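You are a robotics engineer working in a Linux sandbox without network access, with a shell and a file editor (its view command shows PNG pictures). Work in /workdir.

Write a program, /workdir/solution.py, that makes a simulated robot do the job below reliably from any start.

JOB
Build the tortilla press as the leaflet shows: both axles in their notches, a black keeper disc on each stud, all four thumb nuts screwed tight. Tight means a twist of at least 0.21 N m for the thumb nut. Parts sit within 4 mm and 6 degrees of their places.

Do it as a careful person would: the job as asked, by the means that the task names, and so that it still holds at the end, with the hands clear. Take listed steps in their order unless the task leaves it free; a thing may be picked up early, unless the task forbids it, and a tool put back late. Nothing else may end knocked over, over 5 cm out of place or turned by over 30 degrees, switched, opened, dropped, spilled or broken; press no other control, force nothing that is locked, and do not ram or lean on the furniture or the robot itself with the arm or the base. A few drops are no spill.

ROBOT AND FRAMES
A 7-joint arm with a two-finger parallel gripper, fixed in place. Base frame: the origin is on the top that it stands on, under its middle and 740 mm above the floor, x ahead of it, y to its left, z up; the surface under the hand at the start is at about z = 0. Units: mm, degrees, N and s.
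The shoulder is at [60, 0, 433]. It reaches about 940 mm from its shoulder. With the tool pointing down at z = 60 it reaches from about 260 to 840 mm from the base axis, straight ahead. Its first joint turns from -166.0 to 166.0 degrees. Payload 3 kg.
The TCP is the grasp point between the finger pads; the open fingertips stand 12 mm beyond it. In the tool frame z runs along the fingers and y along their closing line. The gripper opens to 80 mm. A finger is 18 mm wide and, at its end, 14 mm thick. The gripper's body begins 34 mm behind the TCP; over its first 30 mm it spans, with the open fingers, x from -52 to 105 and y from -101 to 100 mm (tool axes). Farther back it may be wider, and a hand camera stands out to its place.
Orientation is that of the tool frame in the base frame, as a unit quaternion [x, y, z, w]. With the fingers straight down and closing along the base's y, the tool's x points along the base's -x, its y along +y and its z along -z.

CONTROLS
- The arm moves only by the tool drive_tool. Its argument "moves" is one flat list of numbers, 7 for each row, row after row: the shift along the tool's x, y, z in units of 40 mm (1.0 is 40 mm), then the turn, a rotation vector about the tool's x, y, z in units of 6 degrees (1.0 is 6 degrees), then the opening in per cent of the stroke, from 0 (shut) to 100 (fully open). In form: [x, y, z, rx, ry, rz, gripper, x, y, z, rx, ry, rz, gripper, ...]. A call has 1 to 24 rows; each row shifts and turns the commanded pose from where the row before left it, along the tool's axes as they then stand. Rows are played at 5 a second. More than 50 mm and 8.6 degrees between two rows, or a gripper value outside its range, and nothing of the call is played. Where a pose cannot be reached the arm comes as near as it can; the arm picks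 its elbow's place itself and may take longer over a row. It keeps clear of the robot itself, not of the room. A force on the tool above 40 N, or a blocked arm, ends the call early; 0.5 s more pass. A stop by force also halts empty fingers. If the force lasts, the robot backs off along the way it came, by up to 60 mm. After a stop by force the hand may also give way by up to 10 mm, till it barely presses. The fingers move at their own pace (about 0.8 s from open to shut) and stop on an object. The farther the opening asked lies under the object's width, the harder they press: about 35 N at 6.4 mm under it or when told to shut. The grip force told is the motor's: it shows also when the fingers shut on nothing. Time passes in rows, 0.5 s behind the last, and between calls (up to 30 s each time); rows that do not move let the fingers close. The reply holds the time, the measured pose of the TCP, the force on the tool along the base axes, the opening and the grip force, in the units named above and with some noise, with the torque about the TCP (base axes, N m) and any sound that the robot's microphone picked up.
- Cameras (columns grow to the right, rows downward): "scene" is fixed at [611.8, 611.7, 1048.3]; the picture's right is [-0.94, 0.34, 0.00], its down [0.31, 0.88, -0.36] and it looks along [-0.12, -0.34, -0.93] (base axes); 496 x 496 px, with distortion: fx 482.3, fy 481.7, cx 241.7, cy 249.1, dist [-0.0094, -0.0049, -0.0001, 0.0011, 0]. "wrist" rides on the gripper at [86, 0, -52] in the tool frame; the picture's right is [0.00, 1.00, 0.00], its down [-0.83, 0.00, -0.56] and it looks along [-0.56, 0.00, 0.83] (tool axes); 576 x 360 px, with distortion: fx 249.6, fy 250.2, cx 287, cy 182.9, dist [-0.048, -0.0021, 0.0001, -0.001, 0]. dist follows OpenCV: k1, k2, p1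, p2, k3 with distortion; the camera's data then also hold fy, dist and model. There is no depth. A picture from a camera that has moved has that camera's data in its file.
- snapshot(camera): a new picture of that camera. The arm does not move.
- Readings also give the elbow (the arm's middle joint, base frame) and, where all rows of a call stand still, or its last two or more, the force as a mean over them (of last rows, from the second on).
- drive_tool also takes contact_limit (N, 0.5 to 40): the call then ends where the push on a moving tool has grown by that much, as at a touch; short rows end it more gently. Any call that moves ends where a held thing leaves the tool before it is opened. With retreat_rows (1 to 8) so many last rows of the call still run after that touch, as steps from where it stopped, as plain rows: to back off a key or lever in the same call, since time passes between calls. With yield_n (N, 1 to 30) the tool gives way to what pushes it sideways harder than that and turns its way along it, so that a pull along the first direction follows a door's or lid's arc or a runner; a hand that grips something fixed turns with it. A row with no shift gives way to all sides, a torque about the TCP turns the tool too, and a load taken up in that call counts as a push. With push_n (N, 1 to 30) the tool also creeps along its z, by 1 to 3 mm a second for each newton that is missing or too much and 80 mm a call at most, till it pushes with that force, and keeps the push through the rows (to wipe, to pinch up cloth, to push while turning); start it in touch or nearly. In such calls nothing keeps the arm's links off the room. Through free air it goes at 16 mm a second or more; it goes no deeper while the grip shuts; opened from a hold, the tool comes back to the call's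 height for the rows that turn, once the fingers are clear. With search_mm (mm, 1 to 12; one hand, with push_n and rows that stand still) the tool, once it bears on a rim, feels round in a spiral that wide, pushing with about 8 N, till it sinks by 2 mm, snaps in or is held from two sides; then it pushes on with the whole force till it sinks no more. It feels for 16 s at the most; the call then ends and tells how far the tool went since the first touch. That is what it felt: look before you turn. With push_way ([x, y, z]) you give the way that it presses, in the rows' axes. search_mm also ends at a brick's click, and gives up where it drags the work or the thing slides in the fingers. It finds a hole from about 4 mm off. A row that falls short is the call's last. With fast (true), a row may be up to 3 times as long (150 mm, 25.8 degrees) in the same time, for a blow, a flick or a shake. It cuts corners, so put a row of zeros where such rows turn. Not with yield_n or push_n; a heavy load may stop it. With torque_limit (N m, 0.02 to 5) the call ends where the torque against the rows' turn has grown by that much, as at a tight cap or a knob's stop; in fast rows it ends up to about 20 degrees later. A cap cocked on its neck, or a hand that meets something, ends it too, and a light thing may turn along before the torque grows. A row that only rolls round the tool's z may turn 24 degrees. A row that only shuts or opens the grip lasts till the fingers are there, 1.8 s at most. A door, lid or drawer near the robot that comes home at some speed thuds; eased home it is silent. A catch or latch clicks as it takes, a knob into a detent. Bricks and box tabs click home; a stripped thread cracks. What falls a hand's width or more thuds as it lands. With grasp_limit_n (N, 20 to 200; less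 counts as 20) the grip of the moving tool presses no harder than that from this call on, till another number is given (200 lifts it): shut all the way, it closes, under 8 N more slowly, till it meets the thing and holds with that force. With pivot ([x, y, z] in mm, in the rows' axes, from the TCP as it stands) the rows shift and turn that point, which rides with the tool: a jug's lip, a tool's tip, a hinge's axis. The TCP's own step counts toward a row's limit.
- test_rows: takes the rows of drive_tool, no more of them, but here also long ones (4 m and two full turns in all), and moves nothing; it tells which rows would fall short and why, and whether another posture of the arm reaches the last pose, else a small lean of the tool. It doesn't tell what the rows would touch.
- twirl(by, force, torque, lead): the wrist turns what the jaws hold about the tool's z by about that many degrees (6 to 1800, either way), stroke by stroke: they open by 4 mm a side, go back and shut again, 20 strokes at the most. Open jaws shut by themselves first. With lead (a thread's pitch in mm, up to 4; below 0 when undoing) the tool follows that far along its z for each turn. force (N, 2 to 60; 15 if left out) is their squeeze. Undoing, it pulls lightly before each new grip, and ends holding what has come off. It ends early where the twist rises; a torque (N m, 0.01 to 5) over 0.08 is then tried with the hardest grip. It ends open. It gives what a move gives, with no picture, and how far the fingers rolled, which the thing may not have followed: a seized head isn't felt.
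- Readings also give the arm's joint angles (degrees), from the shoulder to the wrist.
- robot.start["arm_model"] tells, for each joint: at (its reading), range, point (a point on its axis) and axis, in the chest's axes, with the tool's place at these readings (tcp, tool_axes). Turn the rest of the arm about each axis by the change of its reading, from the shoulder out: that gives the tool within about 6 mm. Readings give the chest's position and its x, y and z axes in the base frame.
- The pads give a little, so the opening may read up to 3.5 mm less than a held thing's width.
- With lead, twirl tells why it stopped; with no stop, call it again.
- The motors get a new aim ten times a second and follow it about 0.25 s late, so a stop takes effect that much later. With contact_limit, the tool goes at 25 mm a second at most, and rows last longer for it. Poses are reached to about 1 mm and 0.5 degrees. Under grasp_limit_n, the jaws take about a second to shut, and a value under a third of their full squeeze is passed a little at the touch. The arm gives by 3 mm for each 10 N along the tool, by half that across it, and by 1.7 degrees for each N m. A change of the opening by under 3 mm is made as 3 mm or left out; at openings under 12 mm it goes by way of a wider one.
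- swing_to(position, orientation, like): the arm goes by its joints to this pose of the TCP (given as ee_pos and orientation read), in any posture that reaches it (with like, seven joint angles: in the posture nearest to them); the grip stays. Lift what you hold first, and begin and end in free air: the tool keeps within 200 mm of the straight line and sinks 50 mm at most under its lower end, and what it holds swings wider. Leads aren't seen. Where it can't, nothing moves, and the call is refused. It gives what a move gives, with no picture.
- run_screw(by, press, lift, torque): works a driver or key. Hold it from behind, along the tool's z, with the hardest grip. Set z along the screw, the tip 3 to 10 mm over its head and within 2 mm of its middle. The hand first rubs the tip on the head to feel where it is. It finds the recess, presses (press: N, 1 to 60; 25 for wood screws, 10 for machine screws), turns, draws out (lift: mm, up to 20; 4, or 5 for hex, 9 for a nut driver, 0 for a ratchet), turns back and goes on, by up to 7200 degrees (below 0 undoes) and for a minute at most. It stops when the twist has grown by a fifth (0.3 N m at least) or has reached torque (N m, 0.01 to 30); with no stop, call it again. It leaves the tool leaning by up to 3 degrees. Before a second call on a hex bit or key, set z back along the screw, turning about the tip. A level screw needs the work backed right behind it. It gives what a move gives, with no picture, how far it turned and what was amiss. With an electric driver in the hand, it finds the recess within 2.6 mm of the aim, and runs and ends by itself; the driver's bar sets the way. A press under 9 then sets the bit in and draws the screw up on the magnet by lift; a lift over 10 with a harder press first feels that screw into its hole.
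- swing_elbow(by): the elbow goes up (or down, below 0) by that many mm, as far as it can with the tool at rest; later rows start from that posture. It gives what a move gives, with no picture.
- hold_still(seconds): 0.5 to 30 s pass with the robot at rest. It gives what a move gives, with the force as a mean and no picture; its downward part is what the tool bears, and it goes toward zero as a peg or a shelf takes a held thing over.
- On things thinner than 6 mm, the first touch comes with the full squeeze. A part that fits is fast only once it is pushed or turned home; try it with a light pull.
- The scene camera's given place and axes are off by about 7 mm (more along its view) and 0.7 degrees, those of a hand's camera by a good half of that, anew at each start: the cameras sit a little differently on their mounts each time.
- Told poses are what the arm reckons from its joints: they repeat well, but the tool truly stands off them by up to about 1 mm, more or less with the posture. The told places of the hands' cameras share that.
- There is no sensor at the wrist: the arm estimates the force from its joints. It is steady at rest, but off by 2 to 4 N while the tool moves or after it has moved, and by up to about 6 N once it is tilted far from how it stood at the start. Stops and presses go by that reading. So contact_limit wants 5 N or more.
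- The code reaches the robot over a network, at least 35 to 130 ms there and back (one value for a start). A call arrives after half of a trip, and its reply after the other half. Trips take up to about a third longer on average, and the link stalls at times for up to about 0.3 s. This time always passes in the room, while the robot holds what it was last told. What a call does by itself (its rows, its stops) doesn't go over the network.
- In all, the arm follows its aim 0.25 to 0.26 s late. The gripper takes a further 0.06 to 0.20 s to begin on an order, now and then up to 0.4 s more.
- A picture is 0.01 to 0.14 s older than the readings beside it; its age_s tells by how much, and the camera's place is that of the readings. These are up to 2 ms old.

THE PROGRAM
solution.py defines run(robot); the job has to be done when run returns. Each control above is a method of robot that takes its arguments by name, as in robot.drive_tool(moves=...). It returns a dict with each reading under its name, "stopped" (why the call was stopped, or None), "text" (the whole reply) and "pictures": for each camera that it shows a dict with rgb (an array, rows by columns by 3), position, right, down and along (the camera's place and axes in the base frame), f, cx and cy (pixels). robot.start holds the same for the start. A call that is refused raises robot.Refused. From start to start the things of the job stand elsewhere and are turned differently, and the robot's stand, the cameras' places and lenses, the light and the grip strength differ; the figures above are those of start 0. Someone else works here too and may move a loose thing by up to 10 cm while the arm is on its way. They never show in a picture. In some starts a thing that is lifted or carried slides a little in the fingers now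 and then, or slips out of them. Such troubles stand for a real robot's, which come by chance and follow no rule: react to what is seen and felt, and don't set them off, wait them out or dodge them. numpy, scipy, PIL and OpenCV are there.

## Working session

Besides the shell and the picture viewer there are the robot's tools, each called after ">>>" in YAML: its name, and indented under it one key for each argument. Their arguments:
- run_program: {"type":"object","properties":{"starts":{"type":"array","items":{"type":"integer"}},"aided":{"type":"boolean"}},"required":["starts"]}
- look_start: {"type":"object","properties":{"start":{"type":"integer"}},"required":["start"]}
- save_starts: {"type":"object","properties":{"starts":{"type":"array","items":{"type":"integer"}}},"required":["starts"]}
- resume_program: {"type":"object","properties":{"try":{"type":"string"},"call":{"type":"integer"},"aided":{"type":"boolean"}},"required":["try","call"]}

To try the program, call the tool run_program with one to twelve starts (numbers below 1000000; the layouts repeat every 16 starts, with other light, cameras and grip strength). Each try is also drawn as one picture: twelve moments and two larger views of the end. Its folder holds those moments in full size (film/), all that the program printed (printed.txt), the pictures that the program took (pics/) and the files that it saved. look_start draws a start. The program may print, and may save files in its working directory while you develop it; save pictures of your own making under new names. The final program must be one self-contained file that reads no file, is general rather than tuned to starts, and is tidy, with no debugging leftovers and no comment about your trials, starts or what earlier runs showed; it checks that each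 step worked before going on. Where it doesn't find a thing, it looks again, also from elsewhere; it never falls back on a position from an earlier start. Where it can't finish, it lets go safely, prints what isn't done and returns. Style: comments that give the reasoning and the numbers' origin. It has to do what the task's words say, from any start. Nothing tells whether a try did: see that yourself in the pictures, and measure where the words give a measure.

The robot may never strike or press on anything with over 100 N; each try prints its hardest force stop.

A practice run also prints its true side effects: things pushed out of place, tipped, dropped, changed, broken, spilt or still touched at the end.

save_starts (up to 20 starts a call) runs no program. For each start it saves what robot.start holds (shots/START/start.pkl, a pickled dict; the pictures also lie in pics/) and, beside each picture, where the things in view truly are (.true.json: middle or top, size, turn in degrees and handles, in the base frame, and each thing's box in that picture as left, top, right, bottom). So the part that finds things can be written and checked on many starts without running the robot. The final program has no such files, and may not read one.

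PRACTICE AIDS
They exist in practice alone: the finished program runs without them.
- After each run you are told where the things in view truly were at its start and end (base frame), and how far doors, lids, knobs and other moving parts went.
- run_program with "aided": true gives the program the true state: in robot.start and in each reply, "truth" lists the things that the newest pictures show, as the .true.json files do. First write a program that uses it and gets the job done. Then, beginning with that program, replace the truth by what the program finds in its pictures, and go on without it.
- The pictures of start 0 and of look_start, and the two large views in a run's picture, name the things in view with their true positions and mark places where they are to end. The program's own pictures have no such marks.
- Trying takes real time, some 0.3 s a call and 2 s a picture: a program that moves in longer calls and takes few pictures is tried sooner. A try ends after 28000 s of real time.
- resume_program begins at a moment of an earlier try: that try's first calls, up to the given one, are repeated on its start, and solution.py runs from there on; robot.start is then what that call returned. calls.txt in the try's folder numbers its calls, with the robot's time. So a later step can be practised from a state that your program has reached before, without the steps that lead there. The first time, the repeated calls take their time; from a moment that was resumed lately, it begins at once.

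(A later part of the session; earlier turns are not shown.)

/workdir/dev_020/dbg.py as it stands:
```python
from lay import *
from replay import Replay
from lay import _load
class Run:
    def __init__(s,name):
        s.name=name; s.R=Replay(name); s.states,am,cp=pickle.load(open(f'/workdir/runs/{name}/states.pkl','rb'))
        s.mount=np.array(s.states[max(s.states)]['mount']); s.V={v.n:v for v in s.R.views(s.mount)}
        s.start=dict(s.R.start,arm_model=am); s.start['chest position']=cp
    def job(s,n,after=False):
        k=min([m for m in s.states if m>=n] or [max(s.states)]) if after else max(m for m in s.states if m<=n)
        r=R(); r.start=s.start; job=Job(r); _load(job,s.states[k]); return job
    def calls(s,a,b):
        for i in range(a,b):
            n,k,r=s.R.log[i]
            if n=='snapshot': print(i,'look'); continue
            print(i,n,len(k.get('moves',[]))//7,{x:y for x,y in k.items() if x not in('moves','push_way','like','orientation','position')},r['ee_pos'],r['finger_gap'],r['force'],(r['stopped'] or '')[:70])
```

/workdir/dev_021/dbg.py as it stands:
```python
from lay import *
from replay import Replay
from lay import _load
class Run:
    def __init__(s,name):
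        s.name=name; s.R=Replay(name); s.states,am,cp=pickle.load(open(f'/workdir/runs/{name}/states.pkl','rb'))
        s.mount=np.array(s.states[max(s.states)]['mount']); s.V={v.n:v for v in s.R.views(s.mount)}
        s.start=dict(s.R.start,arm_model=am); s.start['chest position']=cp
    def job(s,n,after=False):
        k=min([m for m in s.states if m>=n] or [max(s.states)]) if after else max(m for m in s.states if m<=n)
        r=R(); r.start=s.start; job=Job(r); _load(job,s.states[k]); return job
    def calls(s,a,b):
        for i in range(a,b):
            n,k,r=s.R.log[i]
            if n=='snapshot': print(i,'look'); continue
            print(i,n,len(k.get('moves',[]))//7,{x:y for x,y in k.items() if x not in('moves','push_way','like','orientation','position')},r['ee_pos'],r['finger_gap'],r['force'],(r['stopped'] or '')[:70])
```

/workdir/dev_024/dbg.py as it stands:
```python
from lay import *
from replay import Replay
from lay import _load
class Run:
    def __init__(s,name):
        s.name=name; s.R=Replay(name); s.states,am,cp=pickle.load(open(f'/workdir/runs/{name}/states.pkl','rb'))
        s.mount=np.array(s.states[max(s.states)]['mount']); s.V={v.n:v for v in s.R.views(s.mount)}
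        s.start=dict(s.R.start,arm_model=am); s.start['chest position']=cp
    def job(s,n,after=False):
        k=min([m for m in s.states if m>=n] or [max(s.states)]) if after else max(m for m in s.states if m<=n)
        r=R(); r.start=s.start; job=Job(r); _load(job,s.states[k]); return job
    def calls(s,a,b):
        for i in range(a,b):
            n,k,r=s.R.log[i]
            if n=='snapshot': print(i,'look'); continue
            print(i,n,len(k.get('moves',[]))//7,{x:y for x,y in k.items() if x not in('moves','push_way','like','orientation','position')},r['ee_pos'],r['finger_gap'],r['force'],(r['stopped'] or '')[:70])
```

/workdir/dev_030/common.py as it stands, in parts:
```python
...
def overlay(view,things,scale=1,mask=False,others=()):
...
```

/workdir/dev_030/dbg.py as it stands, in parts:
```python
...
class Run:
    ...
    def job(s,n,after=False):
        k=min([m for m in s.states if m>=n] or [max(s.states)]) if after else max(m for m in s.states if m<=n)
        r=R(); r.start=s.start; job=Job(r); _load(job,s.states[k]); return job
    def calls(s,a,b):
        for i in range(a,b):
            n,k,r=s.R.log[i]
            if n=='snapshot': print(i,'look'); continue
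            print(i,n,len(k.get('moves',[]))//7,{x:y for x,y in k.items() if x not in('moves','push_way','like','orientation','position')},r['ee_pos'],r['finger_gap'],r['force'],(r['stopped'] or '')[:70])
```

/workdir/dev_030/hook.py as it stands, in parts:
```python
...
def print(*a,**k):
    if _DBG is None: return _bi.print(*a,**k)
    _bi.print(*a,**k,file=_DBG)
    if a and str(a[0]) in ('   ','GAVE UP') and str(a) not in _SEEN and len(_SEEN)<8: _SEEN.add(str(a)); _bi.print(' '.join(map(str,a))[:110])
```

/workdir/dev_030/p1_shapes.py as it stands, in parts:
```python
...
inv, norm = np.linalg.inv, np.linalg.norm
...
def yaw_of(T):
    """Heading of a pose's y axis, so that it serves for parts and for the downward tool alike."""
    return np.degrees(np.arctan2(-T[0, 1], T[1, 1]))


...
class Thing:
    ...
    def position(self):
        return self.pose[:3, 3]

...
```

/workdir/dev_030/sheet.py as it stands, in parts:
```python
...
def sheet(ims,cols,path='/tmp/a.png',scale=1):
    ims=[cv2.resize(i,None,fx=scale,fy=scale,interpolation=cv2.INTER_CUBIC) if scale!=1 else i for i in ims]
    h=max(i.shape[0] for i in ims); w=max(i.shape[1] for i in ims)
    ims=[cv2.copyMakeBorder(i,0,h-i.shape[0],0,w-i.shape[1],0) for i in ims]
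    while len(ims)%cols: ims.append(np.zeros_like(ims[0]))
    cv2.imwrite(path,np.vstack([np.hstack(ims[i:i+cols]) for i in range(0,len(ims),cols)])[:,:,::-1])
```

>>> run_program:
  starts: [80,81,82,83,84,85,86,87,88,89,90,91]

```text
start 80: the program ran to its end; ended at 1448 s after 484 calls; force stops 0; side effects: none; picture: runs/030_start80/film.png
truly, at the start (base frame, mm): press base middle [525.0, 264.0, 59.0], turned -178.0 degrees; hinge yoke middle [825.0, 145.0, 17.0], turned -89.0 degrees; top plate middle [822.0, 305.0, 26.0], turned -179.0 degrees; lever post middle [314.0, 144.0, 36.0], turned -180.0 degrees; lever post middle [312.0, 275.0, 36.0], turned -66.0 degrees; press lever middle [120.0, 278.0, 15.0], turned -90.0 degrees; keeper disc middle [589.0, 125.0, 5.0], turned -22.0 degrees; keeper disc middle [236.0, 254.0, 9.0], turned 7.0 degrees; keeper disc middle [539.0, 431.0, 5.0], turned -152.0 degrees; keeper disc middle [250.0, 318.0, 9.0], turned 180.0 degrees; thumb nut middle [277.0, 397.0, 12.0], turned 47.0 degrees; thumb nut middle [195.0, 344.0, 12.0], turned 160.0 degrees; thumb nut middle [182.0, 462.0, 8.0], turned -38.0 degrees; thumb nut middle [180.0, 281.0, 12.0], turned 180.0 degrees; small parts tray middle [220.0, 276.0, 5.0], turned -180.0 degrees
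truly, at the end (base frame, mm): press base middle [523.0, 263.0, 59.0], turned -178.0 degrees; hinge yoke middle [626.0, 266.0, 49.0], turned 2.0 degrees; top plate middle [540.0, 263.0, 58.0], turned -178.0 degrees; lever post middle [420.0, 222.0, 64.0], turned -178.0 degrees; lever post middle [418.0, 297.0, 64.0], turned 2.0 degrees; press lever middle [515.0, 263.0, 91.0], turned -178.0 degrees; keeper disc middle [421.0, 215.0, 100.0], turned 160.0 degrees; keeper disc middle [418.0, 304.0, 100.0], turned 100.0 degrees; keeper disc middle [625.0, 332.0, 66.0], turned 0.0 degrees; keeper disc middle [628.0, 200.0, 66.0], turned 167.0 degrees; thumb nut middle [420.0, 216.0, 112.0], turned 25.0 degrees; thumb nut middle [625.0, 332.0, 78.0], turned 164.0 degrees; thumb nut middle [418.0, 304.0, 112.0], turned -79.0 degrees; thumb nut middle [629.0, 200.0, 78.0], turned 3.0 degrees; tortilla press leaflet middle [514.0, -19.0, 133.0], turned 179.0 degrees; large parts tray middle [823.0, 260.0, 5.0], turned -179.0 degrees

start 81: the program ran to its end; ended at 1492 s after 499 calls; force stops 0; side effects: none; picture: runs/030_start81/film.png
truly, at the start (base frame, mm): press base middle [521.0, 381.0, 59.0], turned 179.0 degrees; hinge yoke middle [840.0, 261.0, 17.0], turned -90.0 degrees; top plate middle [786.0, 412.0, 26.0], turned 99.0 degrees; lever post middle [481.0, 241.0, 32.0], turned -99.0 degrees; lever post middle [295.0, 281.0, 36.0], turned 45.0 degrees; press lever middle [120.0, 378.0, 15.0], turned -90.0 degrees; keeper disc middle [442.0, 527.0, 5.0], turned -130.0 degrees; keeper disc middle [250.0, 346.0, 9.0], turned -180.0 degrees; keeper disc middle [23.0, 449.0, 5.0], turned -150.0 degrees; keeper disc middle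 [263.0, 414.0, 9.0], turned 57.0 degrees; thumb nut middle [595.0, 524.0, 8.0], turned -53.0 degrees; thumb nut middle [514.0, 543.0, 8.0], turned -78.0 degrees; thumb nut middle [288.0, 552.0, 8.0], turned -77.0 degrees; thumb nut middle [180.0, 381.0, 12.0], turned -180.0 degrees; tortilla press leaflet middle [559.0, 57.0, 133.0], turned 172.0 degrees
truly, at the end (base frame, mm): press base middle [520.0, 381.0, 59.0], turned 179.0 degrees; hinge yoke middle [624.0, 379.0, 49.0], turned 179.0 degrees; top plate middle [539.0, 381.0, 58.0], turned 179.0 degrees; lever post middle [416.0, 345.0, 64.0], turned 179.0 degrees; lever post middle [417.0, 419.0, 64.0], turned -1.0 degrees; press lever middle [512.0, 381.0, 91.0], turned 179.0 degrees; keeper disc middle [416.0, 339.0, 100.0], turned -161.0 degrees; keeper disc middle [623.0, 314.0, 66.0], turned -75.0 degrees; keeper disc middle [418.0, 426.0, 100.0], turned -60.0 degrees; keeper disc middle [625.0, 446.0, 66.0], turned 86.0 degrees; thumb nut middle [417.0, 426.0, 112.0], turned -65.0 degrees; thumb nut middle [623.0, 313.0, 78.0], turned 92.0 degrees; thumb nut middle [416.0, 338.0, 112.0], turned -101.0 degrees; thumb nut middle [625.0, 445.0, 78.0], turned -176.0 degrees; tortilla press leaflet middle [559.0, 57.0, 133.0], turned 172.0 degrees; large parts tray middle [839.0, 376.0, 5.0], turned -180.0 degrees
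    the lever does not sit in its place
    the lever is not where it was

start 82: the program ran to its end; ended at 1398 s after 463 calls; force stops 0; side effects: none; picture: runs/030_start82/film.png
truly, at the start (base frame, mm): press base middle [529.0, 271.0, 59.0], turned -177.0 degrees; hinge yoke middle [854.0, 155.0, 17.0], turned -93.0 degrees; top plate middle [863.0, 315.0, 26.0], turned 177.0 degrees; lever post middle [510.0, 123.0, 32.0], turned 90.0 degrees; lever post middle [4.0, 354.0, 32.0], turned -166.0 degrees; press lever middle [120.0, 278.0, 15.0], turned -90.0 degrees; keeper disc middle [339.0, 293.0, 9.0], turned 63.0 degrees; keeper disc middle [250.0, 246.0, 9.0], turned 180.0 degrees; keeper disc middle [340.0, 364.0, 9.0], turned -53.0 degrees; keeper disc middle [250.0, 318.0, 9.0], turned 180.0 degrees; thumb nut middle [338.0, 463.0, 8.0], turned -31.0 degrees; thumb nut middle [454.0, 425.0, 8.0], turned 53.0 degrees; thumb nut middle [377.0, 98.0, 8.0], turned -168.0 degrees; thumb nut middle [180.0, 281.0, 12.0], turned 180.0 degrees; tortilla press leaflet middle [493.0, -49.0, 133.0], turned 175.0 degrees
truly, at the end (base frame, mm): press base middle [529.0, 271.0, 59.0], turned -177.0 degrees; hinge yoke middle [632.0, 277.0, 49.0], turned -177.0 degrees; top plate middle [546.0, 272.0, 58.0], turned -177.0 degrees; lever post middle [427.0, 229.0, 64.0], turned -177.0 degrees; lever post middle [424.0, 303.0, 64.0], turned 3.0 degrees; press lever middle [521.0, 271.0, 91.0], turned -177.0 degrees; keeper disc middle [423.0, 311.0, 100.0], turned 157.0 degrees; keeper disc middle [636.0, 211.0, 66.0], turned -147.0 degrees; keeper disc middle [427.0, 222.0, 100.0], turned 47.0 degrees; keeper disc middle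 [630.0, 343.0, 66.0], turned -138.0 degrees; thumb nut middle [636.0, 210.0, 78.0], turned -79.0 degrees; thumb nut middle [423.0, 310.0, 112.0], turned 6.0 degrees; thumb nut middle [427.0, 222.0, 112.0], turned -37.0 degrees; thumb nut middle [630.0, 342.0, 78.0], turned 28.0 degrees; tortilla press leaflet middle [493.0, -49.0, 133.0], turned 175.0 degrees; large parts tray middle [857.0, 269.0, 5.0], turned 177.0 degrees

start 83: the program ran to its end; ended at 1394 s after 453 calls; force stops 0; side effects: none; picture: runs/030_start83/film.png
truly, at the start (base frame, mm): press base middle [536.0, 328.0, 59.0], turned 180.0 degrees; hinge yoke middle [836.0, 209.0, 17.0], turned -89.0 degrees; top plate middle [834.0, 369.0, 26.0], turned -179.0 degrees; lever post middle [579.0, 191.0, 32.0], turned 146.0 degrees; lever post middle [235.0, 241.0, 36.0], turned -83.0 degrees; press lever middle [118.0, 325.0, 15.0], turned -90.0 degrees; keeper disc middle [296.0, 506.0, 5.0], turned -154.0 degrees; keeper disc middle [248.0, 294.0, 9.0], turned -180.0 degrees; keeper disc middle [342.0, 439.0, 9.0], turned -4.0 degrees; keeper disc middle [248.0, 366.0, 9.0], turned -180.0 degrees; thumb nut middle [405.0, 485.0, 8.0], turned 7.0 degrees; thumb nut middle [500.0, 486.0, 8.0], turned -76.0 degrees; thumb nut middle [151.0, 493.0, 9.0], turned 120.0 degrees; thumb nut middle [178.0, 328.0, 12.0], turned -180.0 degrees; tortilla press leaflet middle [472.0, 21.0, 133.0], turned -173.0 degrees; small parts tray middle [218.0, 323.0, 5.0], turned -180.0 degrees
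truly, at the end (base frame, mm): press base middle [535.0, 327.0, 59.0], turned 180.0 degrees; hinge yoke middle [639.0, 326.0, 49.0], turned 180.0 degrees; top plate middle [552.0, 327.0, 58.0], turned 180.0 degrees; lever post middle [431.0, 291.0, 64.0], turned 179.0 degrees; lever post middle [431.0, 364.0, 64.0], turned 0.0 degrees; press lever middle [527.0, 328.0, 91.0], turned 180.0 degrees; keeper disc middle [431.0, 372.0, 100.0], turned -155.0 degrees; keeper disc middle [639.0, 259.0, 66.0], turned -73.0 degrees; keeper disc middle [431.0, 284.0, 100.0], turned 86.0 degrees; keeper disc middle [639.0, 392.0, 66.0], turned -149.0 degrees; thumb nut middle [639.0, 392.0, 78.0], turned 96.0 degrees; thumb nut middle [638.0, 260.0, 78.0], turned -114.0 degrees; thumb nut middle [431.0, 372.0, 112.0], turned 98.0 degrees; thumb nut middle [430.0, 284.0, 112.0], turned 108.0 degrees; tortilla press leaflet middle [472.0, 21.0, 133.0], turned -173.0 degrees; large parts tray middle [834.0, 324.0, 5.0], turned -179.0 degrees
    the nut is not where it was

start 84: the program ran to its end; ended at 1479 s after 483 calls; force stops 0; side effects: none; picture: runs/030_start84/film.png
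truly, at the start (base frame, mm): press base middle [485.0, 335.0, 59.0], turned -179.0 degrees; hinge yoke middle [790.0, 211.0, 17.0], turned -90.0 degrees; top plate middle [790.0, 371.0, 26.0], turned 180.0 degrees; lever post middle [277.0, 105.0, 32.0], turned -44.0 degrees; lever post middle [246.0, 204.0, 36.0], turned 128.0 degrees; press lever middle [70.0, 328.0, 15.0], turned -90.0 degrees; keeper disc middle [276.0, 326.0, 9.0], turned -149.0 degrees; keeper disc middle [192.0, 304.0, 9.0], turned 127.0 degrees; keeper disc middle [427.0, 180.0, 5.0], turned 82.0 degrees; keeper disc middle [200.0, 368.0, 9.0], turned 180.0 degrees; thumb nut middle [341.0, 270.0, 8.0], turned 2.0 degrees; thumb nut middle [192.0, 473.0, 12.0], turned -160.0 degrees; thumb nut middle [246.0, 512.0, 8.0], turned -85.0 degrees; thumb nut middle [130.0, 331.0, 12.0], turned 180.0 degrees; small parts tray middle [170.0, 326.0, 5.0], turned -180.0 degrees
truly, at the end (base frame, mm): press base middle [484.0, 334.0, 59.0], turned -179.0 degrees; hinge yoke middle [587.0, 336.0, 49.0], turned -179.0 degrees; top plate middle [501.0, 334.0, 58.0], turned -179.0 degrees; lever post middle [381.0, 295.0, 64.0], turned -179.0 degrees; lever post middle [379.0, 368.0, 64.0], turned 1.0 degrees; press lever middle [476.0, 334.0, 91.0], turned -179.0 degrees; keeper disc middle [586.0, 402.0, 66.0], turned -43.0 degrees; keeper disc middle [379.0, 376.0, 100.0], turned -156.0 degrees; keeper disc middle [381.0, 288.0, 100.0], turned -111.0 degrees; keeper disc middle [589.0, 270.0, 66.0], turned -148.0 degrees; thumb nut middle [381.0, 288.0, 112.0], turned -95.0 degrees; thumb nut middle [379.0, 376.0, 112.0], turned -94.0 degrees; thumb nut middle [589.0, 270.0, 78.0], turned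 -123.0 degrees; thumb nut middle [587.0, 402.0, 78.0], turned 170.0 degrees; tortilla press leaflet middle [531.0, 34.0, 133.0], turned 179.0 degrees; large parts tray middle [790.0, 326.0, 5.0], turned -180.0 degrees

start 85: the program ran to its end; ended at 1414 s after 464 calls; force stops 0; side effects: none; picture: runs/030_start85/film.png
truly, at the start (base frame, mm): press base middle [524.0, 278.0, 59.0], turned 179.0 degrees; hinge yoke middle [837.0, 153.0, 17.0], turned -89.0 degrees; top plate middle [859.0, 318.0, 26.0], turned -128.0 degrees; lever post middle [313.0, 195.0, 36.0], turned 60.0 degrees; lever post middle [220.0, 171.0, 36.0], turned -90.0 degrees; press lever middle [120.0, 278.0, 15.0], turned -90.0 degrees; keeper disc middle [511.0, 119.0, 5.0], turned -71.0 degrees; keeper disc middle [250.0, 246.0, 9.0], turned -180.0 degrees; keeper disc middle [498.0, 433.0, 5.0], turned -50.0 degrees; keeper disc middle [250.0, 318.0, 9.0], turned -180.0 degrees; thumb nut middle [627.0, 425.0, 8.0], turned 179.0 degrees; thumb nut middle [413.0, 443.0, 8.0], turned -38.0 degrees; thumb nut middle [323.0, 270.0, 12.0], turned -166.0 degrees; thumb nut middle [180.0, 281.0, 12.0], turned -180.0 degrees; small parts tray middle [220.0, 276.0, 5.0], turned -180.0 degrees
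truly, at the end (base frame, mm): press base middle [523.0, 277.0, 59.0], turned 179.0 degrees; hinge yoke middle [626.0, 275.0, 49.0], turned -1.0 degrees; top plate middle [540.0, 276.0, 58.0], turned 179.0 degrees; lever post middle [420.0, 316.0, 64.0], turned -1.0 degrees; lever post middle [418.0, 242.0, 64.0], turned 179.0 degrees; press lever middle [515.0, 277.0, 91.0], turned 179.0 degrees; keeper disc middle [418.0, 235.0, 100.0], turned 77.0 degrees; keeper disc middle [625.0, 210.0, 66.0], turned -150.0 degrees; keeper disc middle [420.0, 323.0, 100.0], turned 100.0 degrees; keeper disc middle [627.0, 341.0, 66.0], turned -151.0 degrees; thumb nut middle [418.0, 235.0, 112.0], turned 1.0 degrees; thumb nut middle [420.0, 323.0, 112.0], turned -38.0 degrees; thumb nut middle [626.0, 209.0, 78.0], turned -164.0 degrees; thumb nut middle [628.0, 341.0, 78.0], turned 16.0 degrees; tortilla press leaflet middle [540.0, -46.0, 133.0], turned -177.0 degrees; large parts tray middle [835.0, 268.0, 5.0], turned -179.0 degrees

start 86: the program ran to its end; ended at 1484 s after 468 calls; force stops 0; side effects: none; picture: runs/030_start86/film.png
truly, at the start (base frame, mm): press base middle [480.0, 314.0, 59.0], turned -174.0 degrees; hinge yoke middle [798.0, 207.0, 17.0], turned -88.0 degrees; top plate middle [814.0, 371.0, 26.0], turned -122.0 degrees; lever post middle [226.0, 438.0, 36.0], turned 22.0 degrees; lever post middle [254.0, 271.0, 36.0], turned -8.0 degrees; press lever middle [70.0, 328.0, 15.0], turned -90.0 degrees; keeper disc middle [371.0, 474.0, 5.0], turned -23.0 degrees; keeper disc middle [200.0, 296.0, 9.0], turned 180.0 degrees; keeper disc middle [146.0, 418.0, 9.0], turned -176.0 degrees; keeper disc middle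 [200.0, 368.0, 9.0], turned 180.0 degrees; thumb nut middle [194.0, 217.0, 12.0], turned 129.0 degrees; thumb nut middle [433.0, 490.0, 8.0], turned 80.0 degrees; thumb nut middle [234.0, 515.0, 8.0], turned 6.0 degrees; thumb nut middle [130.0, 331.0, 12.0], turned 180.0 degrees; small parts tray middle [170.0, 326.0, 5.0], turned -180.0 degrees; tortilla press leaflet middle [495.0, 5.0, 133.0], turned -174.0 degrees
truly, at the end (base frame, mm): press base middle [478.0, 313.0, 59.0], turned -174.0 degrees; hinge yoke middle [581.0, 324.0, 49.0], turned 6.0 degrees; top plate middle [496.0, 315.0, 58.0], turned -174.0 degrees; lever post middle [379.0, 266.0, 64.0], turned -174.0 degrees; lever post middle [371.0, 339.0, 64.0], turned 5.0 degrees; press lever middle [471.0, 313.0, 91.0], turned -174.0 degrees; keeper disc middle [379.0, 259.0, 100.0], turned 13.0 degrees; keeper disc middle [371.0, 347.0, 100.0], turned -98.0 degrees; keeper disc middle [575.0, 389.0, 66.0], turned -66.0 degrees; keeper disc middle [588.0, 259.0, 66.0], turned -144.0 degrees; thumb nut middle [379.0, 259.0, 112.0], turned -173.0 degrees; thumb nut middle [589.0, 258.0, 78.0], turned 178.0 degrees; thumb nut middle [370.0, 346.0, 112.0], turned -15.0 degrees; thumb nut middle [575.0, 389.0, 78.0], turned -171.0 degrees; tortilla press leaflet middle [495.0, 5.0, 133.0], turned -174.0 degrees; large parts tray middle [794.0, 322.0, 5.0], turned -178.0 degrees
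    the nut is not where it was

start 87: the program ran to its end; ended at 1602 s after 747 calls; force stops 0; side effects: none; picture: runs/030_start87/film.png
truly, at the start (base frame, mm): press base middle [376.0, -430.0, 59.0], turned 90.0 degrees; hinge yoke middle [273.0, -729.0, 17.0], turned 174.0 degrees; top plate middle [428.0, -747.0, 26.0], turned 169.0 degrees; lever post middle [242.0, -215.0, 36.0], turned -114.0 degrees; lever post middle [334.0, -248.0, 36.0], turned -73.0 degrees; press lever middle [367.0, -24.0, 15.0], turned -179.0 degrees; keeper disc middle [562.0, -260.0, 5.0], turned 6.0 degrees; keeper disc middle [336.0, -154.0, 9.0], turned 91.0 degrees; keeper disc middle [531.0, -387.0, 5.0], turned 45.0 degrees; keeper disc middle [408.0, -153.0, 9.0], turned 91.0 degrees; thumb nut middle [239.0, -409.0, 8.0], turned 146.0 degrees; thumb nut middle [551.0, -482.0, 8.0], turned 81.0 degrees; thumb nut middle [549.0, -120.0, 8.0], turned -155.0 degrees; thumb nut middle [371.0, -84.0, 12.0], turned 91.0 degrees; small parts tray middle [366.0, -124.0, 5.0], turned 91.0 degrees
truly, at the end (base frame, mm): press base middle [376.0, -430.0, 59.0], turned 90.0 degrees; hinge yoke middle [376.0, -533.0, 49.0], turned 90.0 degrees; top plate middle [376.0, -447.0, 58.0], turned 90.0 degrees; lever post middle [339.0, -326.0, 64.0], turned 90.0 degrees; lever post middle [413.0, -326.0, 64.0], turned -90.0 degrees; press lever middle [376.0, -422.0, 91.0], turned 90.0 degrees; keeper disc middle [562.0, -260.0, 5.0], turned 6.0 degrees; keeper disc middle [336.0, -154.0, 9.0], turned 91.0 degrees; keeper disc middle [531.0, -387.0, 5.0], turned 45.0 degrees; keeper disc middle [408.0, -153.0, 9.0], turned 91.0 degrees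; thumb nut middle [239.0, -409.0, 8.0], turned 146.0 degrees; thumb nut middle [551.0, -482.0, 8.0], turned 81.0 degrees; thumb nut middle [549.0, -120.0, 8.0], turned -155.0 degrees; thumb nut middle [371.0, -84.0, 12.0], turned 91.0 degrees; large parts tray middle [387.0, -741.0, 5.0], turned 84.0 degrees
    the lever is not where it was
    the lever does not sit in its place
    the fingers did not get round the lever
    there is no lever in sight
GAVE UP the press lever could not be put in place
GAVE UP 9 press lever

start 88: the program ran to its end; ended at 1668 s after 581 calls; force stops 0; side effects: none; picture: runs/030_start88/film.png
truly, at the start (base frame, mm): press base middle [519.0, 334.0, 59.0], turned 86.0 degrees; hinge yoke middle [780.0, 190.0, 17.0], turned 96.0 degrees; top plate middle [802.0, 365.0, 26.0], turned 180.0 degrees; lever post middle [375.0, 425.0, 32.0], turned 40.0 degrees; lever post middle [222.0, 220.0, 36.0], turned -26.0 degrees; press lever middle [70.0, 328.0, 15.0], turned -90.0 degrees; keeper disc middle [365.0, 315.0, 5.0], turned 122.0 degrees; keeper disc middle [200.0, 296.0, 9.0], turned -180.0 degrees; keeper disc middle [281.0, 324.0, 9.0], turned -150.0 degrees; keeper disc middle [200.0, 368.0, 9.0], turned -180.0 degrees; thumb nut middle [-42.0, 406.0, 8.0], turned 153.0 degrees; thumb nut middle [400.0, 515.0, 8.0], turned 109.0 degrees; thumb nut middle [179.0, 507.0, 8.0], turned 52.0 degrees; thumb nut middle [130.0, 331.0, 12.0], turned -180.0 degrees; small parts tray middle [170.0, 326.0, 5.0], turned -180.0 degrees
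truly, at the end (base frame, mm): press base middle [518.0, 334.0, 59.0], turned 86.0 degrees; hinge yoke middle [509.0, 231.0, 49.0], turned 86.0 degrees; top plate middle [516.0, 317.0, 58.0], turned 86.0 degrees; lever post middle [562.0, 435.0, 64.0], turned -94.0 degrees; lever post middle [489.0, 440.0, 64.0], turned 86.0 degrees; press lever middle [519.0, 342.0, 91.0], turned 86.0 degrees; keeper disc middle [576.0, 226.0, 66.0], turned 134.0 degrees; keeper disc middle [482.0, 442.0, 100.0], turned -25.0 degrees; keeper disc middle [570.0, 434.0, 100.0], turned -81.0 degrees; keeper disc middle [444.0, 236.0, 66.0], turned 86.0 degrees; thumb nut middle [444.0, 236.0, 78.0], turned 144.0 degrees; thumb nut middle [569.0, 435.0, 112.0], turned 167.0 degrees; thumb nut middle [482.0, 441.0, 112.0], turned 15.0 degrees; thumb nut middle [575.0, 225.0, 78.0], turned 86.0 degrees; tortilla press leaflet middle [454.0, 14.0, 133.0], turned -178.0 degrees; large parts tray middle [802.0, 320.0, 5.0], turned 180.0 degrees
    the disc is not where it was
    the disc slipped out of the fingers

start 89: the program ran to its end; ended at 1451 s after 455 calls; force stops 0; side effects: none; picture: runs/030_start89/film.png
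truly, at the start (base frame, mm): press base middle [519.0, 273.0, 59.0], turned -179.0 degrees; hinge yoke middle [887.0, 168.0, 17.0], turned 64.0 degrees; top plate middle [834.0, 313.0, 26.0], turned 176.0 degrees; lever post middle [553.0, 442.0, 32.0], turned 96.0 degrees; lever post middle [25.0, 403.0, 32.0], turned 136.0 degrees; press lever middle [120.0, 278.0, 15.0], turned -90.0 degrees; keeper disc middle [297.0, 175.0, 9.0], turned -30.0 degrees; keeper disc middle [250.0, 246.0, 9.0], turned 180.0 degrees; keeper disc middle [343.0, 307.0, 9.0], turned -33.0 degrees; keeper disc middle [250.0, 318.0, 9.0], turned 180.0 degrees; thumb nut middle [315.0, 419.0, 12.0], turned 126.0 degrees; thumb nut middle [437.0, 407.0, 8.0], turned -52.0 degrees; thumb nut middle [245.0, 463.0, 8.0], turned 135.0 degrees; thumb nut middle [197.0, 297.0, 12.0], turned 173.0 degrees; small parts tray middle [220.0, 276.0, 5.0], turned -180.0 degrees
truly, at the end (base frame, mm): press base middle [516.0, 273.0, 59.0], turned -179.0 degrees; hinge yoke middle [620.0, 275.0, 49.0], turned 1.0 degrees; top plate middle [534.0, 274.0, 58.0], turned -179.0 degrees; lever post middle [413.0, 234.0, 64.0], turned -179.0 degrees; lever post middle [412.0, 307.0, 64.0], turned 1.0 degrees; press lever middle [509.0, 274.0, 91.0], turned -179.0 degrees; keeper disc middle [412.0, 315.0, 100.0], turned 1.0 degrees; keeper disc middle [621.0, 209.0, 66.0], turned -74.0 degrees; keeper disc middle [413.0, 227.0, 100.0], turned -123.0 degrees; keeper disc middle [619.0, 341.0, 66.0], turned -148.0 degrees; thumb nut middle [413.0, 227.0, 112.0], turned 179.0 degrees; thumb nut middle [412.0, 315.0, 112.0], turned -96.0 degrees; thumb nut middle [621.0, 208.0, 78.0], turned 83.0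 degrees; thumb nut middle [619.0, 340.0, 78.0], turned 121.0 degrees; tortilla press leaflet middle [501.0, -38.0, 133.0], turned -177.0 degrees; large parts tray middle [832.0, 268.0, 5.0], turned 177.0 degrees

start 90: the program ran to its end; ended at 1339 s after 569 calls; force stops 0; side effects: tp keeper0 on the floor; picture: runs/030_start90/film.png
truly, at the start (base frame, mm): press base middle [537.0, 394.0, 59.0], turned 176.0 degrees; hinge yoke middle [854.0, 252.0, 17.0], turned -91.0 degrees; top plate middle [801.0, 386.0, 26.0], turned 88.0 degrees; lever post middle [334.0, 437.0, 36.0], turned -92.0 degrees; lever post middle [280.0, 162.0, 32.0], turned 87.0 degrees; press lever middle [120.0, 378.0, 15.0], turned -90.0 degrees; keeper disc middle [228.0, 513.0, 9.0], turned 81.0 degrees; keeper disc middle [271.0, 343.0, 9.0], turned 86.0 degrees; keeper disc middle [557.0, 247.0, 5.0], turned -47.0 degrees; keeper disc middle [250.0, 418.0, 9.0], turned 180.0 degrees; thumb nut middle [465.0, 244.0, 8.0], turned 147.0 degrees; thumb nut middle [277.0, 570.0, 8.0], turned -83.0 degrees; thumb nut middle [459.0, 533.0, 8.0], turned 151.0 degrees; thumb nut middle [195.0, 409.0, 12.0], turned -175.0 degrees; tortilla press leaflet middle [537.0, 78.0, 133.0], turned -180.0 degrees
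truly, at the end (base frame, mm): press base middle [536.0, 394.0, 59.0], turned 176.0 degrees; hinge yoke middle [639.0, 387.0, 49.0], turned 176.0 degrees; top plate middle [553.0, 394.0, 58.0], turned 176.0 degrees; lever post middle [435.0, 438.0, 64.0], turned -4.0 degrees; lever post middle [430.0, 365.0, 64.0], turned 176.0 degrees; press lever middle [528.0, 395.0, 91.0], turned 176.0 degrees; keeper disc middle [384.0, 1532.0, -735.0], turned 178.0 degrees; keeper disc middle [645.0, 453.0, 67.0], turned 112.0 degrees; keeper disc middle [435.0, 446.0, 101.0], turned -51.0 degrees; keeper disc middle [636.0, 322.0, 67.0], turned -78.0 degrees; thumb nut middle [465.0, 244.0, 8.0], turned 147.0 degrees; thumb nut middle [278.0, 578.0, 8.0], turned -87.0 degrees; thumb nut middle [459.0, 533.0, 8.0], turned 151.0 degrees; thumb nut middle [193.0, 419.0, 12.0], turned -174.0 degrees; large parts tray middle [856.0, 367.0, 5.0], turned 179.0 degrees; tortilla press leaflet middle [537.0, 78.0, 133.0], turned -180.0 degrees
    the disc slipped out of the fingers
    there is no disc in sight
    the disc is not where it was
GAVE UP the keeper disc on tall stud 2 could not be put in place
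GAVE UP 5 keeper disc on tall stud 2

start 91: the program ran to its end; ended at 1492 s after 492 calls; force stops 0; side effects: none; picture: runs/030_start91/film.png
truly, at the start (base frame, mm): press base middle [480.0, 376.0, 59.0], turned 180.0 degrees; hinge yoke middle [768.0, 257.0, 17.0], turned -91.0 degrees; top plate middle [801.0, 426.0, 26.0], turned -174.0 degrees; lever post middle [368.0, 530.0, 32.0], turned -78.0 degrees; lever post middle [282.0, 289.0, 36.0], turned 35.0 degrees; press lever middle [70.0, 378.0, 15.0], turned -90.0 degrees; keeper disc middle [407.0, 241.0, 5.0], turned -126.0 degrees; keeper disc middle [196.0, 330.0, 9.0], turned -60.0 degrees; keeper disc middle [68.0, 561.0, 5.0], turned -177.0 degrees; keeper disc middle [219.0, 420.0, 9.0], turned 107.0 degrees; thumb nut middle [526.0, 503.0, 8.0], turned 133.0 degrees; thumb nut middle [432.0, 532.0, 8.0], turned 61.0 degrees; thumb nut middle [282.0, 230.0, 12.0], turned -173.0 degrees; thumb nut middle [138.0, 406.0, 12.0], turned 153.0 degrees; small parts tray middle [170.0, 376.0, 5.0], turned -180.0 degrees
truly, at the end (base frame, mm): press base middle [479.0, 375.0, 59.0], turned -180.0 degrees; hinge yoke middle [582.0, 375.0, 49.0], turned -180.0 degrees; top plate middle [495.0, 376.0, 58.0], turned -180.0 degrees; lever post middle [375.0, 338.0, 64.0], turned -180.0 degrees; lever post middle [375.0, 412.0, 64.0], turned 0.0 degrees; press lever middle [470.0, 376.0, 91.0], turned -180.0 degrees; keeper disc middle [582.0, 311.0, 66.0], turned -96.0 degrees; keeper disc middle [374.0, 418.0, 100.0], turned 16.0 degrees; keeper disc middle [375.0, 332.0, 100.0], turned -177.0 degrees; keeper disc middle [582.0, 442.0, 66.0], turned 137.0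 degrees; thumb nut middle [374.0, 419.0, 112.0], turned 154.0 degrees; thumb nut middle [583.0, 310.0, 78.0], turned 22.0 degrees; thumb nut middle [375.0, 331.0, 112.0], turned 132.0 degrees; thumb nut middle [582.0, 442.0, 78.0], turned 160.0 degrees; tortilla press leaflet middle [501.0, 88.0, 133.0], turned 179.0 degrees; large parts tray middle [802.0, 380.0, 5.0], turned -174.0 degrees
```

```bash
cd /workdir/dev; grep -n "press lever" -A42 ../runs/030_start87/debug.txt | head -64 | cut -c1-200; echo ------; grep -n "press lever" -A26 ../runs/030_start81/debug.txt | cut -c1-200
```

```text
60:[129] press lever
61-[129]   plan lever cost 2.4 open 35 [30.0, 0.0, 14.0, 0.0, 0.0, 180.0] [0.0, 0.0, 0.0] tilt 0
62-    the lever is not where it was
63-[131]   plan lever cost 1.7 open 35 [30.0, 0.0, 14.0, 0.0, 0.0, 180.0] [0.0, 0.0, 0.0] tilt 0
64-    the lever is not where it was
65-[134]   plan lever cost 6.0 open 35 [30.0, 0.0, 16.0, -31.0, 0.0, 177.0] [0.0, -0.0, -0.0] tilt 20
66-  take [367.1, -24.6, 4.0] -179.4 score 0.73 last 0.72 tilt 0.0
67-  gap 24.8 40.6 [0.6, 0.3, -0.4, -0.2, -0.1, -0.2]
68-  grip [-0.7, 0.3, 2.3, -0.0, 0.3, -0.1] 0.77 2 24.8
69-  grip [-0.0, 0.1, 1.0, 0.6, 0.9, 0.2] 0.68 2 24.8
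70-  base [-0.0, 0.6, -0.1, -0.0, 0.1, -0.3] 0.62 0.62
71-  grip [-0.7, 0.2, 1.6, 0.4, 1.2, 0.1] 0.69 2 24.8
72-[149]   lowered [-1.5, 0.3, 3.3, -0.0, 1.4, -0.2] h -3.6 [-3.6, -0.2, 2.4]
73-[152]   base [-0.0, -0.1, 0.4, 0.0, 0.0, 0.1] 0.65 0.65
74-  placed [-1.2, 0.3, -3.3, 1.6, -0.3, 0.1] 0.83
75-    the lever does not sit in its place
76-[154]   plan lever cost 7.2 open 35 [30.0, 0.0, 14.0, 0.0, 0.0, 180.0] [0.0, 0.0, 0.0] tilt 2
77-    the lever is not where it was
78-[156]   plan lever cost 19.6 open 35 [30.0, 0.0, 14.0, 0.0, 0.0, 180.0] [0.0, 0.0, 0.0] tilt 0
79-    the lever is not where it was
80-[158]   plan lever cost 11.5 open 35 [30.0, 0.0, 15.0, -16.0, 0.0, 179.0] [0.0, -0.0, -0.0] tilt 12
81-    the lever is not where it was
82-[160]   plan lever cost 12.5 open 35 [30.0, 0.0, 15.0, 16.0, -0.0, 179.0] [0.0, 0.0, -0.0] tilt 14
83-    the lever is not where it was
84-[162]   plan lever cost 28.3 open 35 [30.0, 0.0, 16.0, -31.0, 0.0, 177.0] [0.0, -0.0, -0.0] tilt 20
85-  take [376.8, -420.4, 55.5] 89.8 score 0.65 last 0.47 tilt 0.0
86-  stop stopped in row 9: the force on the tool changed by as much as was asked; the commanded pose now lies 35.8
87-  gap 35.8 0.1 [-1.1, 0.4, -7.2, -0.0, -0.4, -0.0]
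88-    the fingers did not get round the lever
89-[169]   plan lever cost 25.5 open 35 [30.0, 0.0, 15.0, 16.0, -0.0, 179.0] [0.0, 0.0, -0.0] tilt 10
90-  take [375.4, -419.7, 55.5] 89.8 score 0.34 last 0.01 tilt 0.0
91-    the lever is not where it was
92-[174]   searched [377.0, -420.0, 0.0] 0 {'lever': 1}
93-  searched [377.0, -420.0, 0.0] 1 {'lever': 1}
94-  searched [375.0, -431.0, -0.0] 0 {'lever': 1}
95-  searched [375.0, -271.0, -0.0] 0 {'lever': 1}
96-  searched [535.0, -431.0, -0.0] 0 {'lever': 1}
97-  searched [215.0, -431.0, -1.0] 0 {'lever': 1}
98-  searched [375.0, -591.0, -1.0] 0 {'lever': 1}
99-  searched [535.0, -271.0, -0.0] 0 {'lever': 1}
100-  searched [215.0, -271.0, -0.0] 0 {'lever': 1}
101-  searched [535.0, -591.0, -1.0] 0 {'lever': 1}
102-  searched [215.0, -591.0, -1.0] 0 {'lever': 1}
--
340:GAVE UP the press lever could not be put in place
341:[745] GAVE UP 9 press lever
------
75:[156] press lever
76-[156]   plan lever cost 1.7 open 35 [30.0, 0.0, 14.0, 0.0, 0.0, 180.0] [0.0, 0.0, 0.0] tilt 0
77-  take [118.9, 376.8, 4.0] -89.9 score 0.70 last 0.75 tilt 0.0
78-  gap 24.6 44.1 [-0.3, 0.2, -0.5, -0.1, 0.3, 0.0]
79-  grip [-0.7, 0.8, -0.8, -0.3, -1.7, 0.2] 0.78 2 24.6
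80-  grip [0.3, 0.7, 3.1, 0.3, 3.0, 0.3] 0.69 2 24.6
81-  base [-0.5, -0.2, -0.6, 0.0, 0.0, -0.1] 0.53 0.53
82-  grip [0.2, 0.3, -1.4, 1.1, -0.6, 0.5] 0.66 2 24.6
83-  grip [0.0, 0.2, -0.2, 1.3, -0.0, 0.6] 0.70 2 24.6
84-[182]   stop stopped in row 9: the force on the tool changed by as much as was asked; the commanded pose now lies 24.6
85-  lowered [-0.6, 0.4, -15.9, 0.0, -0.2, -0.1] h 15.9 [0.3, -1.6, 0.5]
86-  felt stopped in row 1: it sank and bears again, or is held from t [-0.6, -1.1, 0.5, 0.4, -0.1, -0.1]
87-[186]   base [-0.3, 0.3, 0.4, -0.0, 0.0, -0.1] 0.58 0.57
88-  placed [-0.1, -0.5, 3.6, -2.7, -1.3, 0.3] 0.81
89-    the lever does not sit in its place
90-[188]   plan lever cost 7.5 open 35 [30.0, 0.0, 14.0, 0.0, 0.0, 180.0] [0.0, 0.0, 0.0] tilt 3
91-    the lever is not where it was
92-[190]   plan lever cost 20.1 open 35 [30.0, 0.0, 14.0, 0.0, 0.0, 180.0] [0.0, 0.0, 0.0] tilt 0
93-  take [515.0, 382.1, 79.2] 179.4 score 0.72 last 0.83 tilt 0.0
94-  gap 24.6 43.8 [0.0, -0.1, 0.3, -0.2, -0.3, 0.3]
95-  grip [1.7, 0.7, 2.0, 0.7, 0.7, 0.2] 0.61 47 24.6
96-  grip [0.0, 0.7, 0.3, 0.5, 0.3, 0.2] 0.73 2 24.6
97-  base [0.1, -0.4, 0.1, -0.0, 0.0, -0.0] 0.47 0.46
98-  grip [-0.1, 0.2, -0.7, 0.2, -0.7, 0.5] 0.63 2 24.6
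99-[206]   stop stopped in row 9: the force on the tool changed by as much as was asked; the commanded pose now lies 24.6
100-  lowered [-0.3, 0.0, -15.0, 0.1, -0.0, -0.0] h 15.0 [2.1, -2.2, 1.0]
101-  felt stopped in row 1: it sank and bears again, or is held from t [0.1, -1.0, 0.2, 0.2, -1.8, -0.0]
```

```bash
cd /workdir/dev; grep -n "slipped" -B9 -A5 ../runs/030_start90/debug.txt | head -40 | cut -c1-200; echo -----; grep -n "slipped" -B7 -A4 ../runs/030_start88/debug.txt | head -40 | cut -c1-200; for r in ../runs/030_*; do echo $r $(grep -A12 "press lever" $r/debug.txt | grep placed | head -3); done
```

```text
95-  grip [0.2, -0.1, -0.1, 0.2, 0.7, 0.0] 0.71 2 38.2
96-[196]   lowered [-0.0, -0.8, -0.5, 0.1, 0.2, -0.3] h 0.5 [-1.7, -0.4, 7.3]
97-[200]   base [0.3, -0.1, 0.0, 0.0, 0.0, 0.1] 0.62 0.62
98-  placed [-0.8, 0.1, 0.9, -0.0, -0.9, -0.0] 0.59
99-[202] keeper disc on tall stud 1
100-[202]   plan disc cost 6.5 open 50 [0.0, 0.0, 13.0, 0.0, 0.0, 0.0] [0.0, 0.0, 0.0] tilt 0
101-  take [227.8, 513.7, 4.0] 0.0 score 0.70 last 0.67 tilt 0.0
102-  gap 41.2 27.5 [-0.1, 0.5, -0.8, 0.3, 0.0, 0.3]
103-  grip [-0.8, -1.0, -0.7, 0.6, -0.2, -0.0] 0.54 47 41.2
104:    the disc slipped out of the fingers
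105-[211]   hunt disc [419.0, 454.0, 162.0] []
106-  searched [419.0, 454.0, 0.0] 0 {'disc': 1}
107-  hunt disc [419.0, 454.0, 0.0] []
108-  searched [419.0, 454.0, 0.0] 1 {'disc': 1}
109-  searched [375.0, 406.0, 1.0] 0 {'disc': 1}
-----
100-  placed [0.2, 0.3, 0.5, 0.1, 1.0, 0.0] 0.77
101-[214] keeper disc on tall stud 1
102-[214]   plan disc cost 3.3 open 50 [0.0, 0.0, 13.0, 0.0, 0.0, -15.0] [0.0, 0.0, 0.0] tilt 0
103-  take [281.5, 323.0, 4.1] -0.2 score 0.74 last 0.71 tilt 0.0
104-  gap 38.0 34.8 [-0.1, 0.2, 0.5, -0.1, -0.2, 0.1]
105-  grip [-0.1, -0.0, -0.0, 0.1, -0.1, -0.0] 0.67 2 38.0
106-  stop stopped in row 16: the held thing left the tool; the commanded pose is now the measured one 16.8
107:    the disc slipped out of the fingers
108-[224]   hunt disc [538.0, 430.0, 161.0] [([571.0, 434.0, 104.0], [0.15, -0.16, 0.98], 0.73, 224, 0.85), ([572.0, 434.0, 104.0], [-0.15, -0.16, 0.98], 0.72, 224, 0.85), ([572.0, 434.0, 104.0], [0.1
109-  searched [538.0, 430.0, 0.0] 0 {'disc': 1}
110-  hunt disc [538.0, 430.0, 0.0] []
111-  searched [538.0, 430.0, 0.0] 1 {'disc': 1}
--
141-  placed [0.2, -0.1, 0.7, 0.9, 0.8, 0.0] 0.75
142-[304] keeper disc on tall stud 2
143-[304]   plan disc cost 3.2 open 50 [0.0, 0.0, 13.0, 0.0, 0.0, 15.0] [0.0, 0.0, -0.0] tilt 0
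144-  take [200.6, 295.2, 4.0] -0.0 score 0.73 last 0.65 tilt 0.0
145-  gap 38.0 35.4 [0.4, 0.1, -0.1, -0.3, 0.2, 0.0]
146-  grip [0.1, 0.1, -0.2, 0.2, -0.1, -0.0] 0.64 2 38.0
147-  stop stopped in row 16: the held thing left the tool; the commanded pose is now the measured one 0.0
148:    the disc slipped out of the fingers
149-[314]   untangled [56.0, -24.0, 2.0, 152.0, 0.0, 50.0, 4.0]
150-  hunt disc [303.0, 373.0, 161.0] [([307.0, 375.0, 11.0], [-0.04, 0.15, 0.99], 0.82, 251, 0.93), ([307.0, 375.0, 11.0], [-0.15, 0.0, 0.99], 0.82, 250, 0.92), ([307.0, 375.0, 11.0], [0.09, 0.12, 0.
151-  plan disc cost 12.5 open 50 [0.0, 0.0, 16.0, -0.0, -0.0, -135.0] [0.0, 0.0, 0.0] tilt 9
152-  take [307.8, 374.9, 7.5] -112.3 score 0.80 last 0.72 tilt 9.4
../runs/030_start80 placed [-0.9, 0.4, 0.9, -0.1, 0.6, 0.3] 0.77
../runs/030_start81
../runs/030_start82 placed [-0.8, -0.2, 0.2, -0.5, 0.5, -0.1] 0.89
../runs/030_start83 placed [-0.4, -1.0, 0.2, -0.0, 2.3, 0.4] 0.84
../runs/030_start84 placed [-0.7, 0.3, 0.0, 0.9, 2.2, -0.1] 0.88
../runs/030_start85 placed [-1.4, 0.6, 1.4, -0.1, 0.6, 0.1] 0.85
../runs/030_start86 placed [-1.6, -0.6, 2.3, 0.0, 1.1, -0.3] 0.86
../runs/030_start87
../runs/030_start88 placed [0.8, -0.6, -2.5, -0.2, -3.2, 0.2] 0.66
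../runs/030_start89 placed [-0.8, -0.3, 0.9, 0.0, 0.5, 0.3] 0.83
../runs/030_start90 placed [1.1, 0.6, 1.8, 0.6, -0.5, 0.1] 0.83
../runs/030_start91 placed [-0.2, -0.1, -1.1, 0.7, 0.9, -0.0] 0.84
```

```bash
cd /workdir/dev; export OMP_NUM_THREADS=1 OPENBLAS_NUM_THREADS=1; cat > y6.py <<'E'
from dbg import *
U=Run('030_start90'); job=U.job(202); U.calls(202,212); ks=[k for k in sorted(U.V) if 202<k<211]; print(ks)
t=min(job.loose,key=lambda t:norm(t.position[:2]-[228,513])); print(t.position,[ (x.position,yaw_of(x.pose),x.score) for x in job.trays])
ims=[overlay(U.V[k],[t]+job.trays,2)[150:720,250:950] for k in ks[1:3]]
sheet(ims,2)
E
python y6.py; grep tray ../runs/030_start90/debug.txt; grep -h -A3 "tray" ../runs/030_start90/pics/000_scene.true.json 2>/dev/null | head; python - <<'E'
import json
for t in json.load(open('/workdir/shots/10/pics/000_scene.true.json'))['things']+json.load(open('/workdir/shots/10/pics/000_wrist.true.json'))['things']:
    if 'tray' in t['name']: print(t)
E
```

```text
202 look
203 drive_tool 19 {} [228.5, 513.0, 89.5] 50.2 [-0.9, -0.5, 1.0] 
204 look
205 drive_tool 9 {'contact_limit': 12} [229.0, 513.6, 33.0] 50.2 [-2.4, 1.8, 1.7] 
206 look
207 drive_tool 7 {'contact_limit': 8} [228.6, 513.2, 17.7] 50.2 [-0.6, 0.6, 2.5] 
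208 drive_tool 2 {} [228.5, 513.9, 18.1] 41.2 [-0.8, 0.8, 5.0] 
209 drive_tool 6 {'contact_limit': 25} [228.6, 513.2, 41.8] 41.2 [-1.1, -0.1, -1.6] 
210 look
211 drive_tool 19 {} [433.2, 445.6, 153.4] 0.0 [-0.4, 0.2, 1.7] 
[204, 206, 210]
[227.4 514.2   4. ] [(array([856.3, 363.7,   0.1]), np.float64(-0.6977845432438736), 0.6325966850828729), (array([219.8, 371.4,  -0.1]), np.float64(0.26961137236445837), 0.7687447199861098)]
  tray [856.0, 364.0, 0.0] 0.63
  tray [220.0, 371.0, -0.0] 0.77
{'name': 'small parts tray', 'centre': [220.0, 376.0, 5.0], 'size': [300.0, 320.0, 9.0], 'yaw': -180.0, 'tilt': 0, 'foot_top_z': [0.0, 9.0], 'box': [189, 267, 442, 449]}
{'name': 'small parts tray', 'centre': [220.0, 376.0, 5.0], 'size': [300.0, 320.0, 9.0], 'yaw': -180.0, 'tilt': 0, 'foot_top_z': [0.0, 9.0], 'box': [148, 112, 383, 262]}
```

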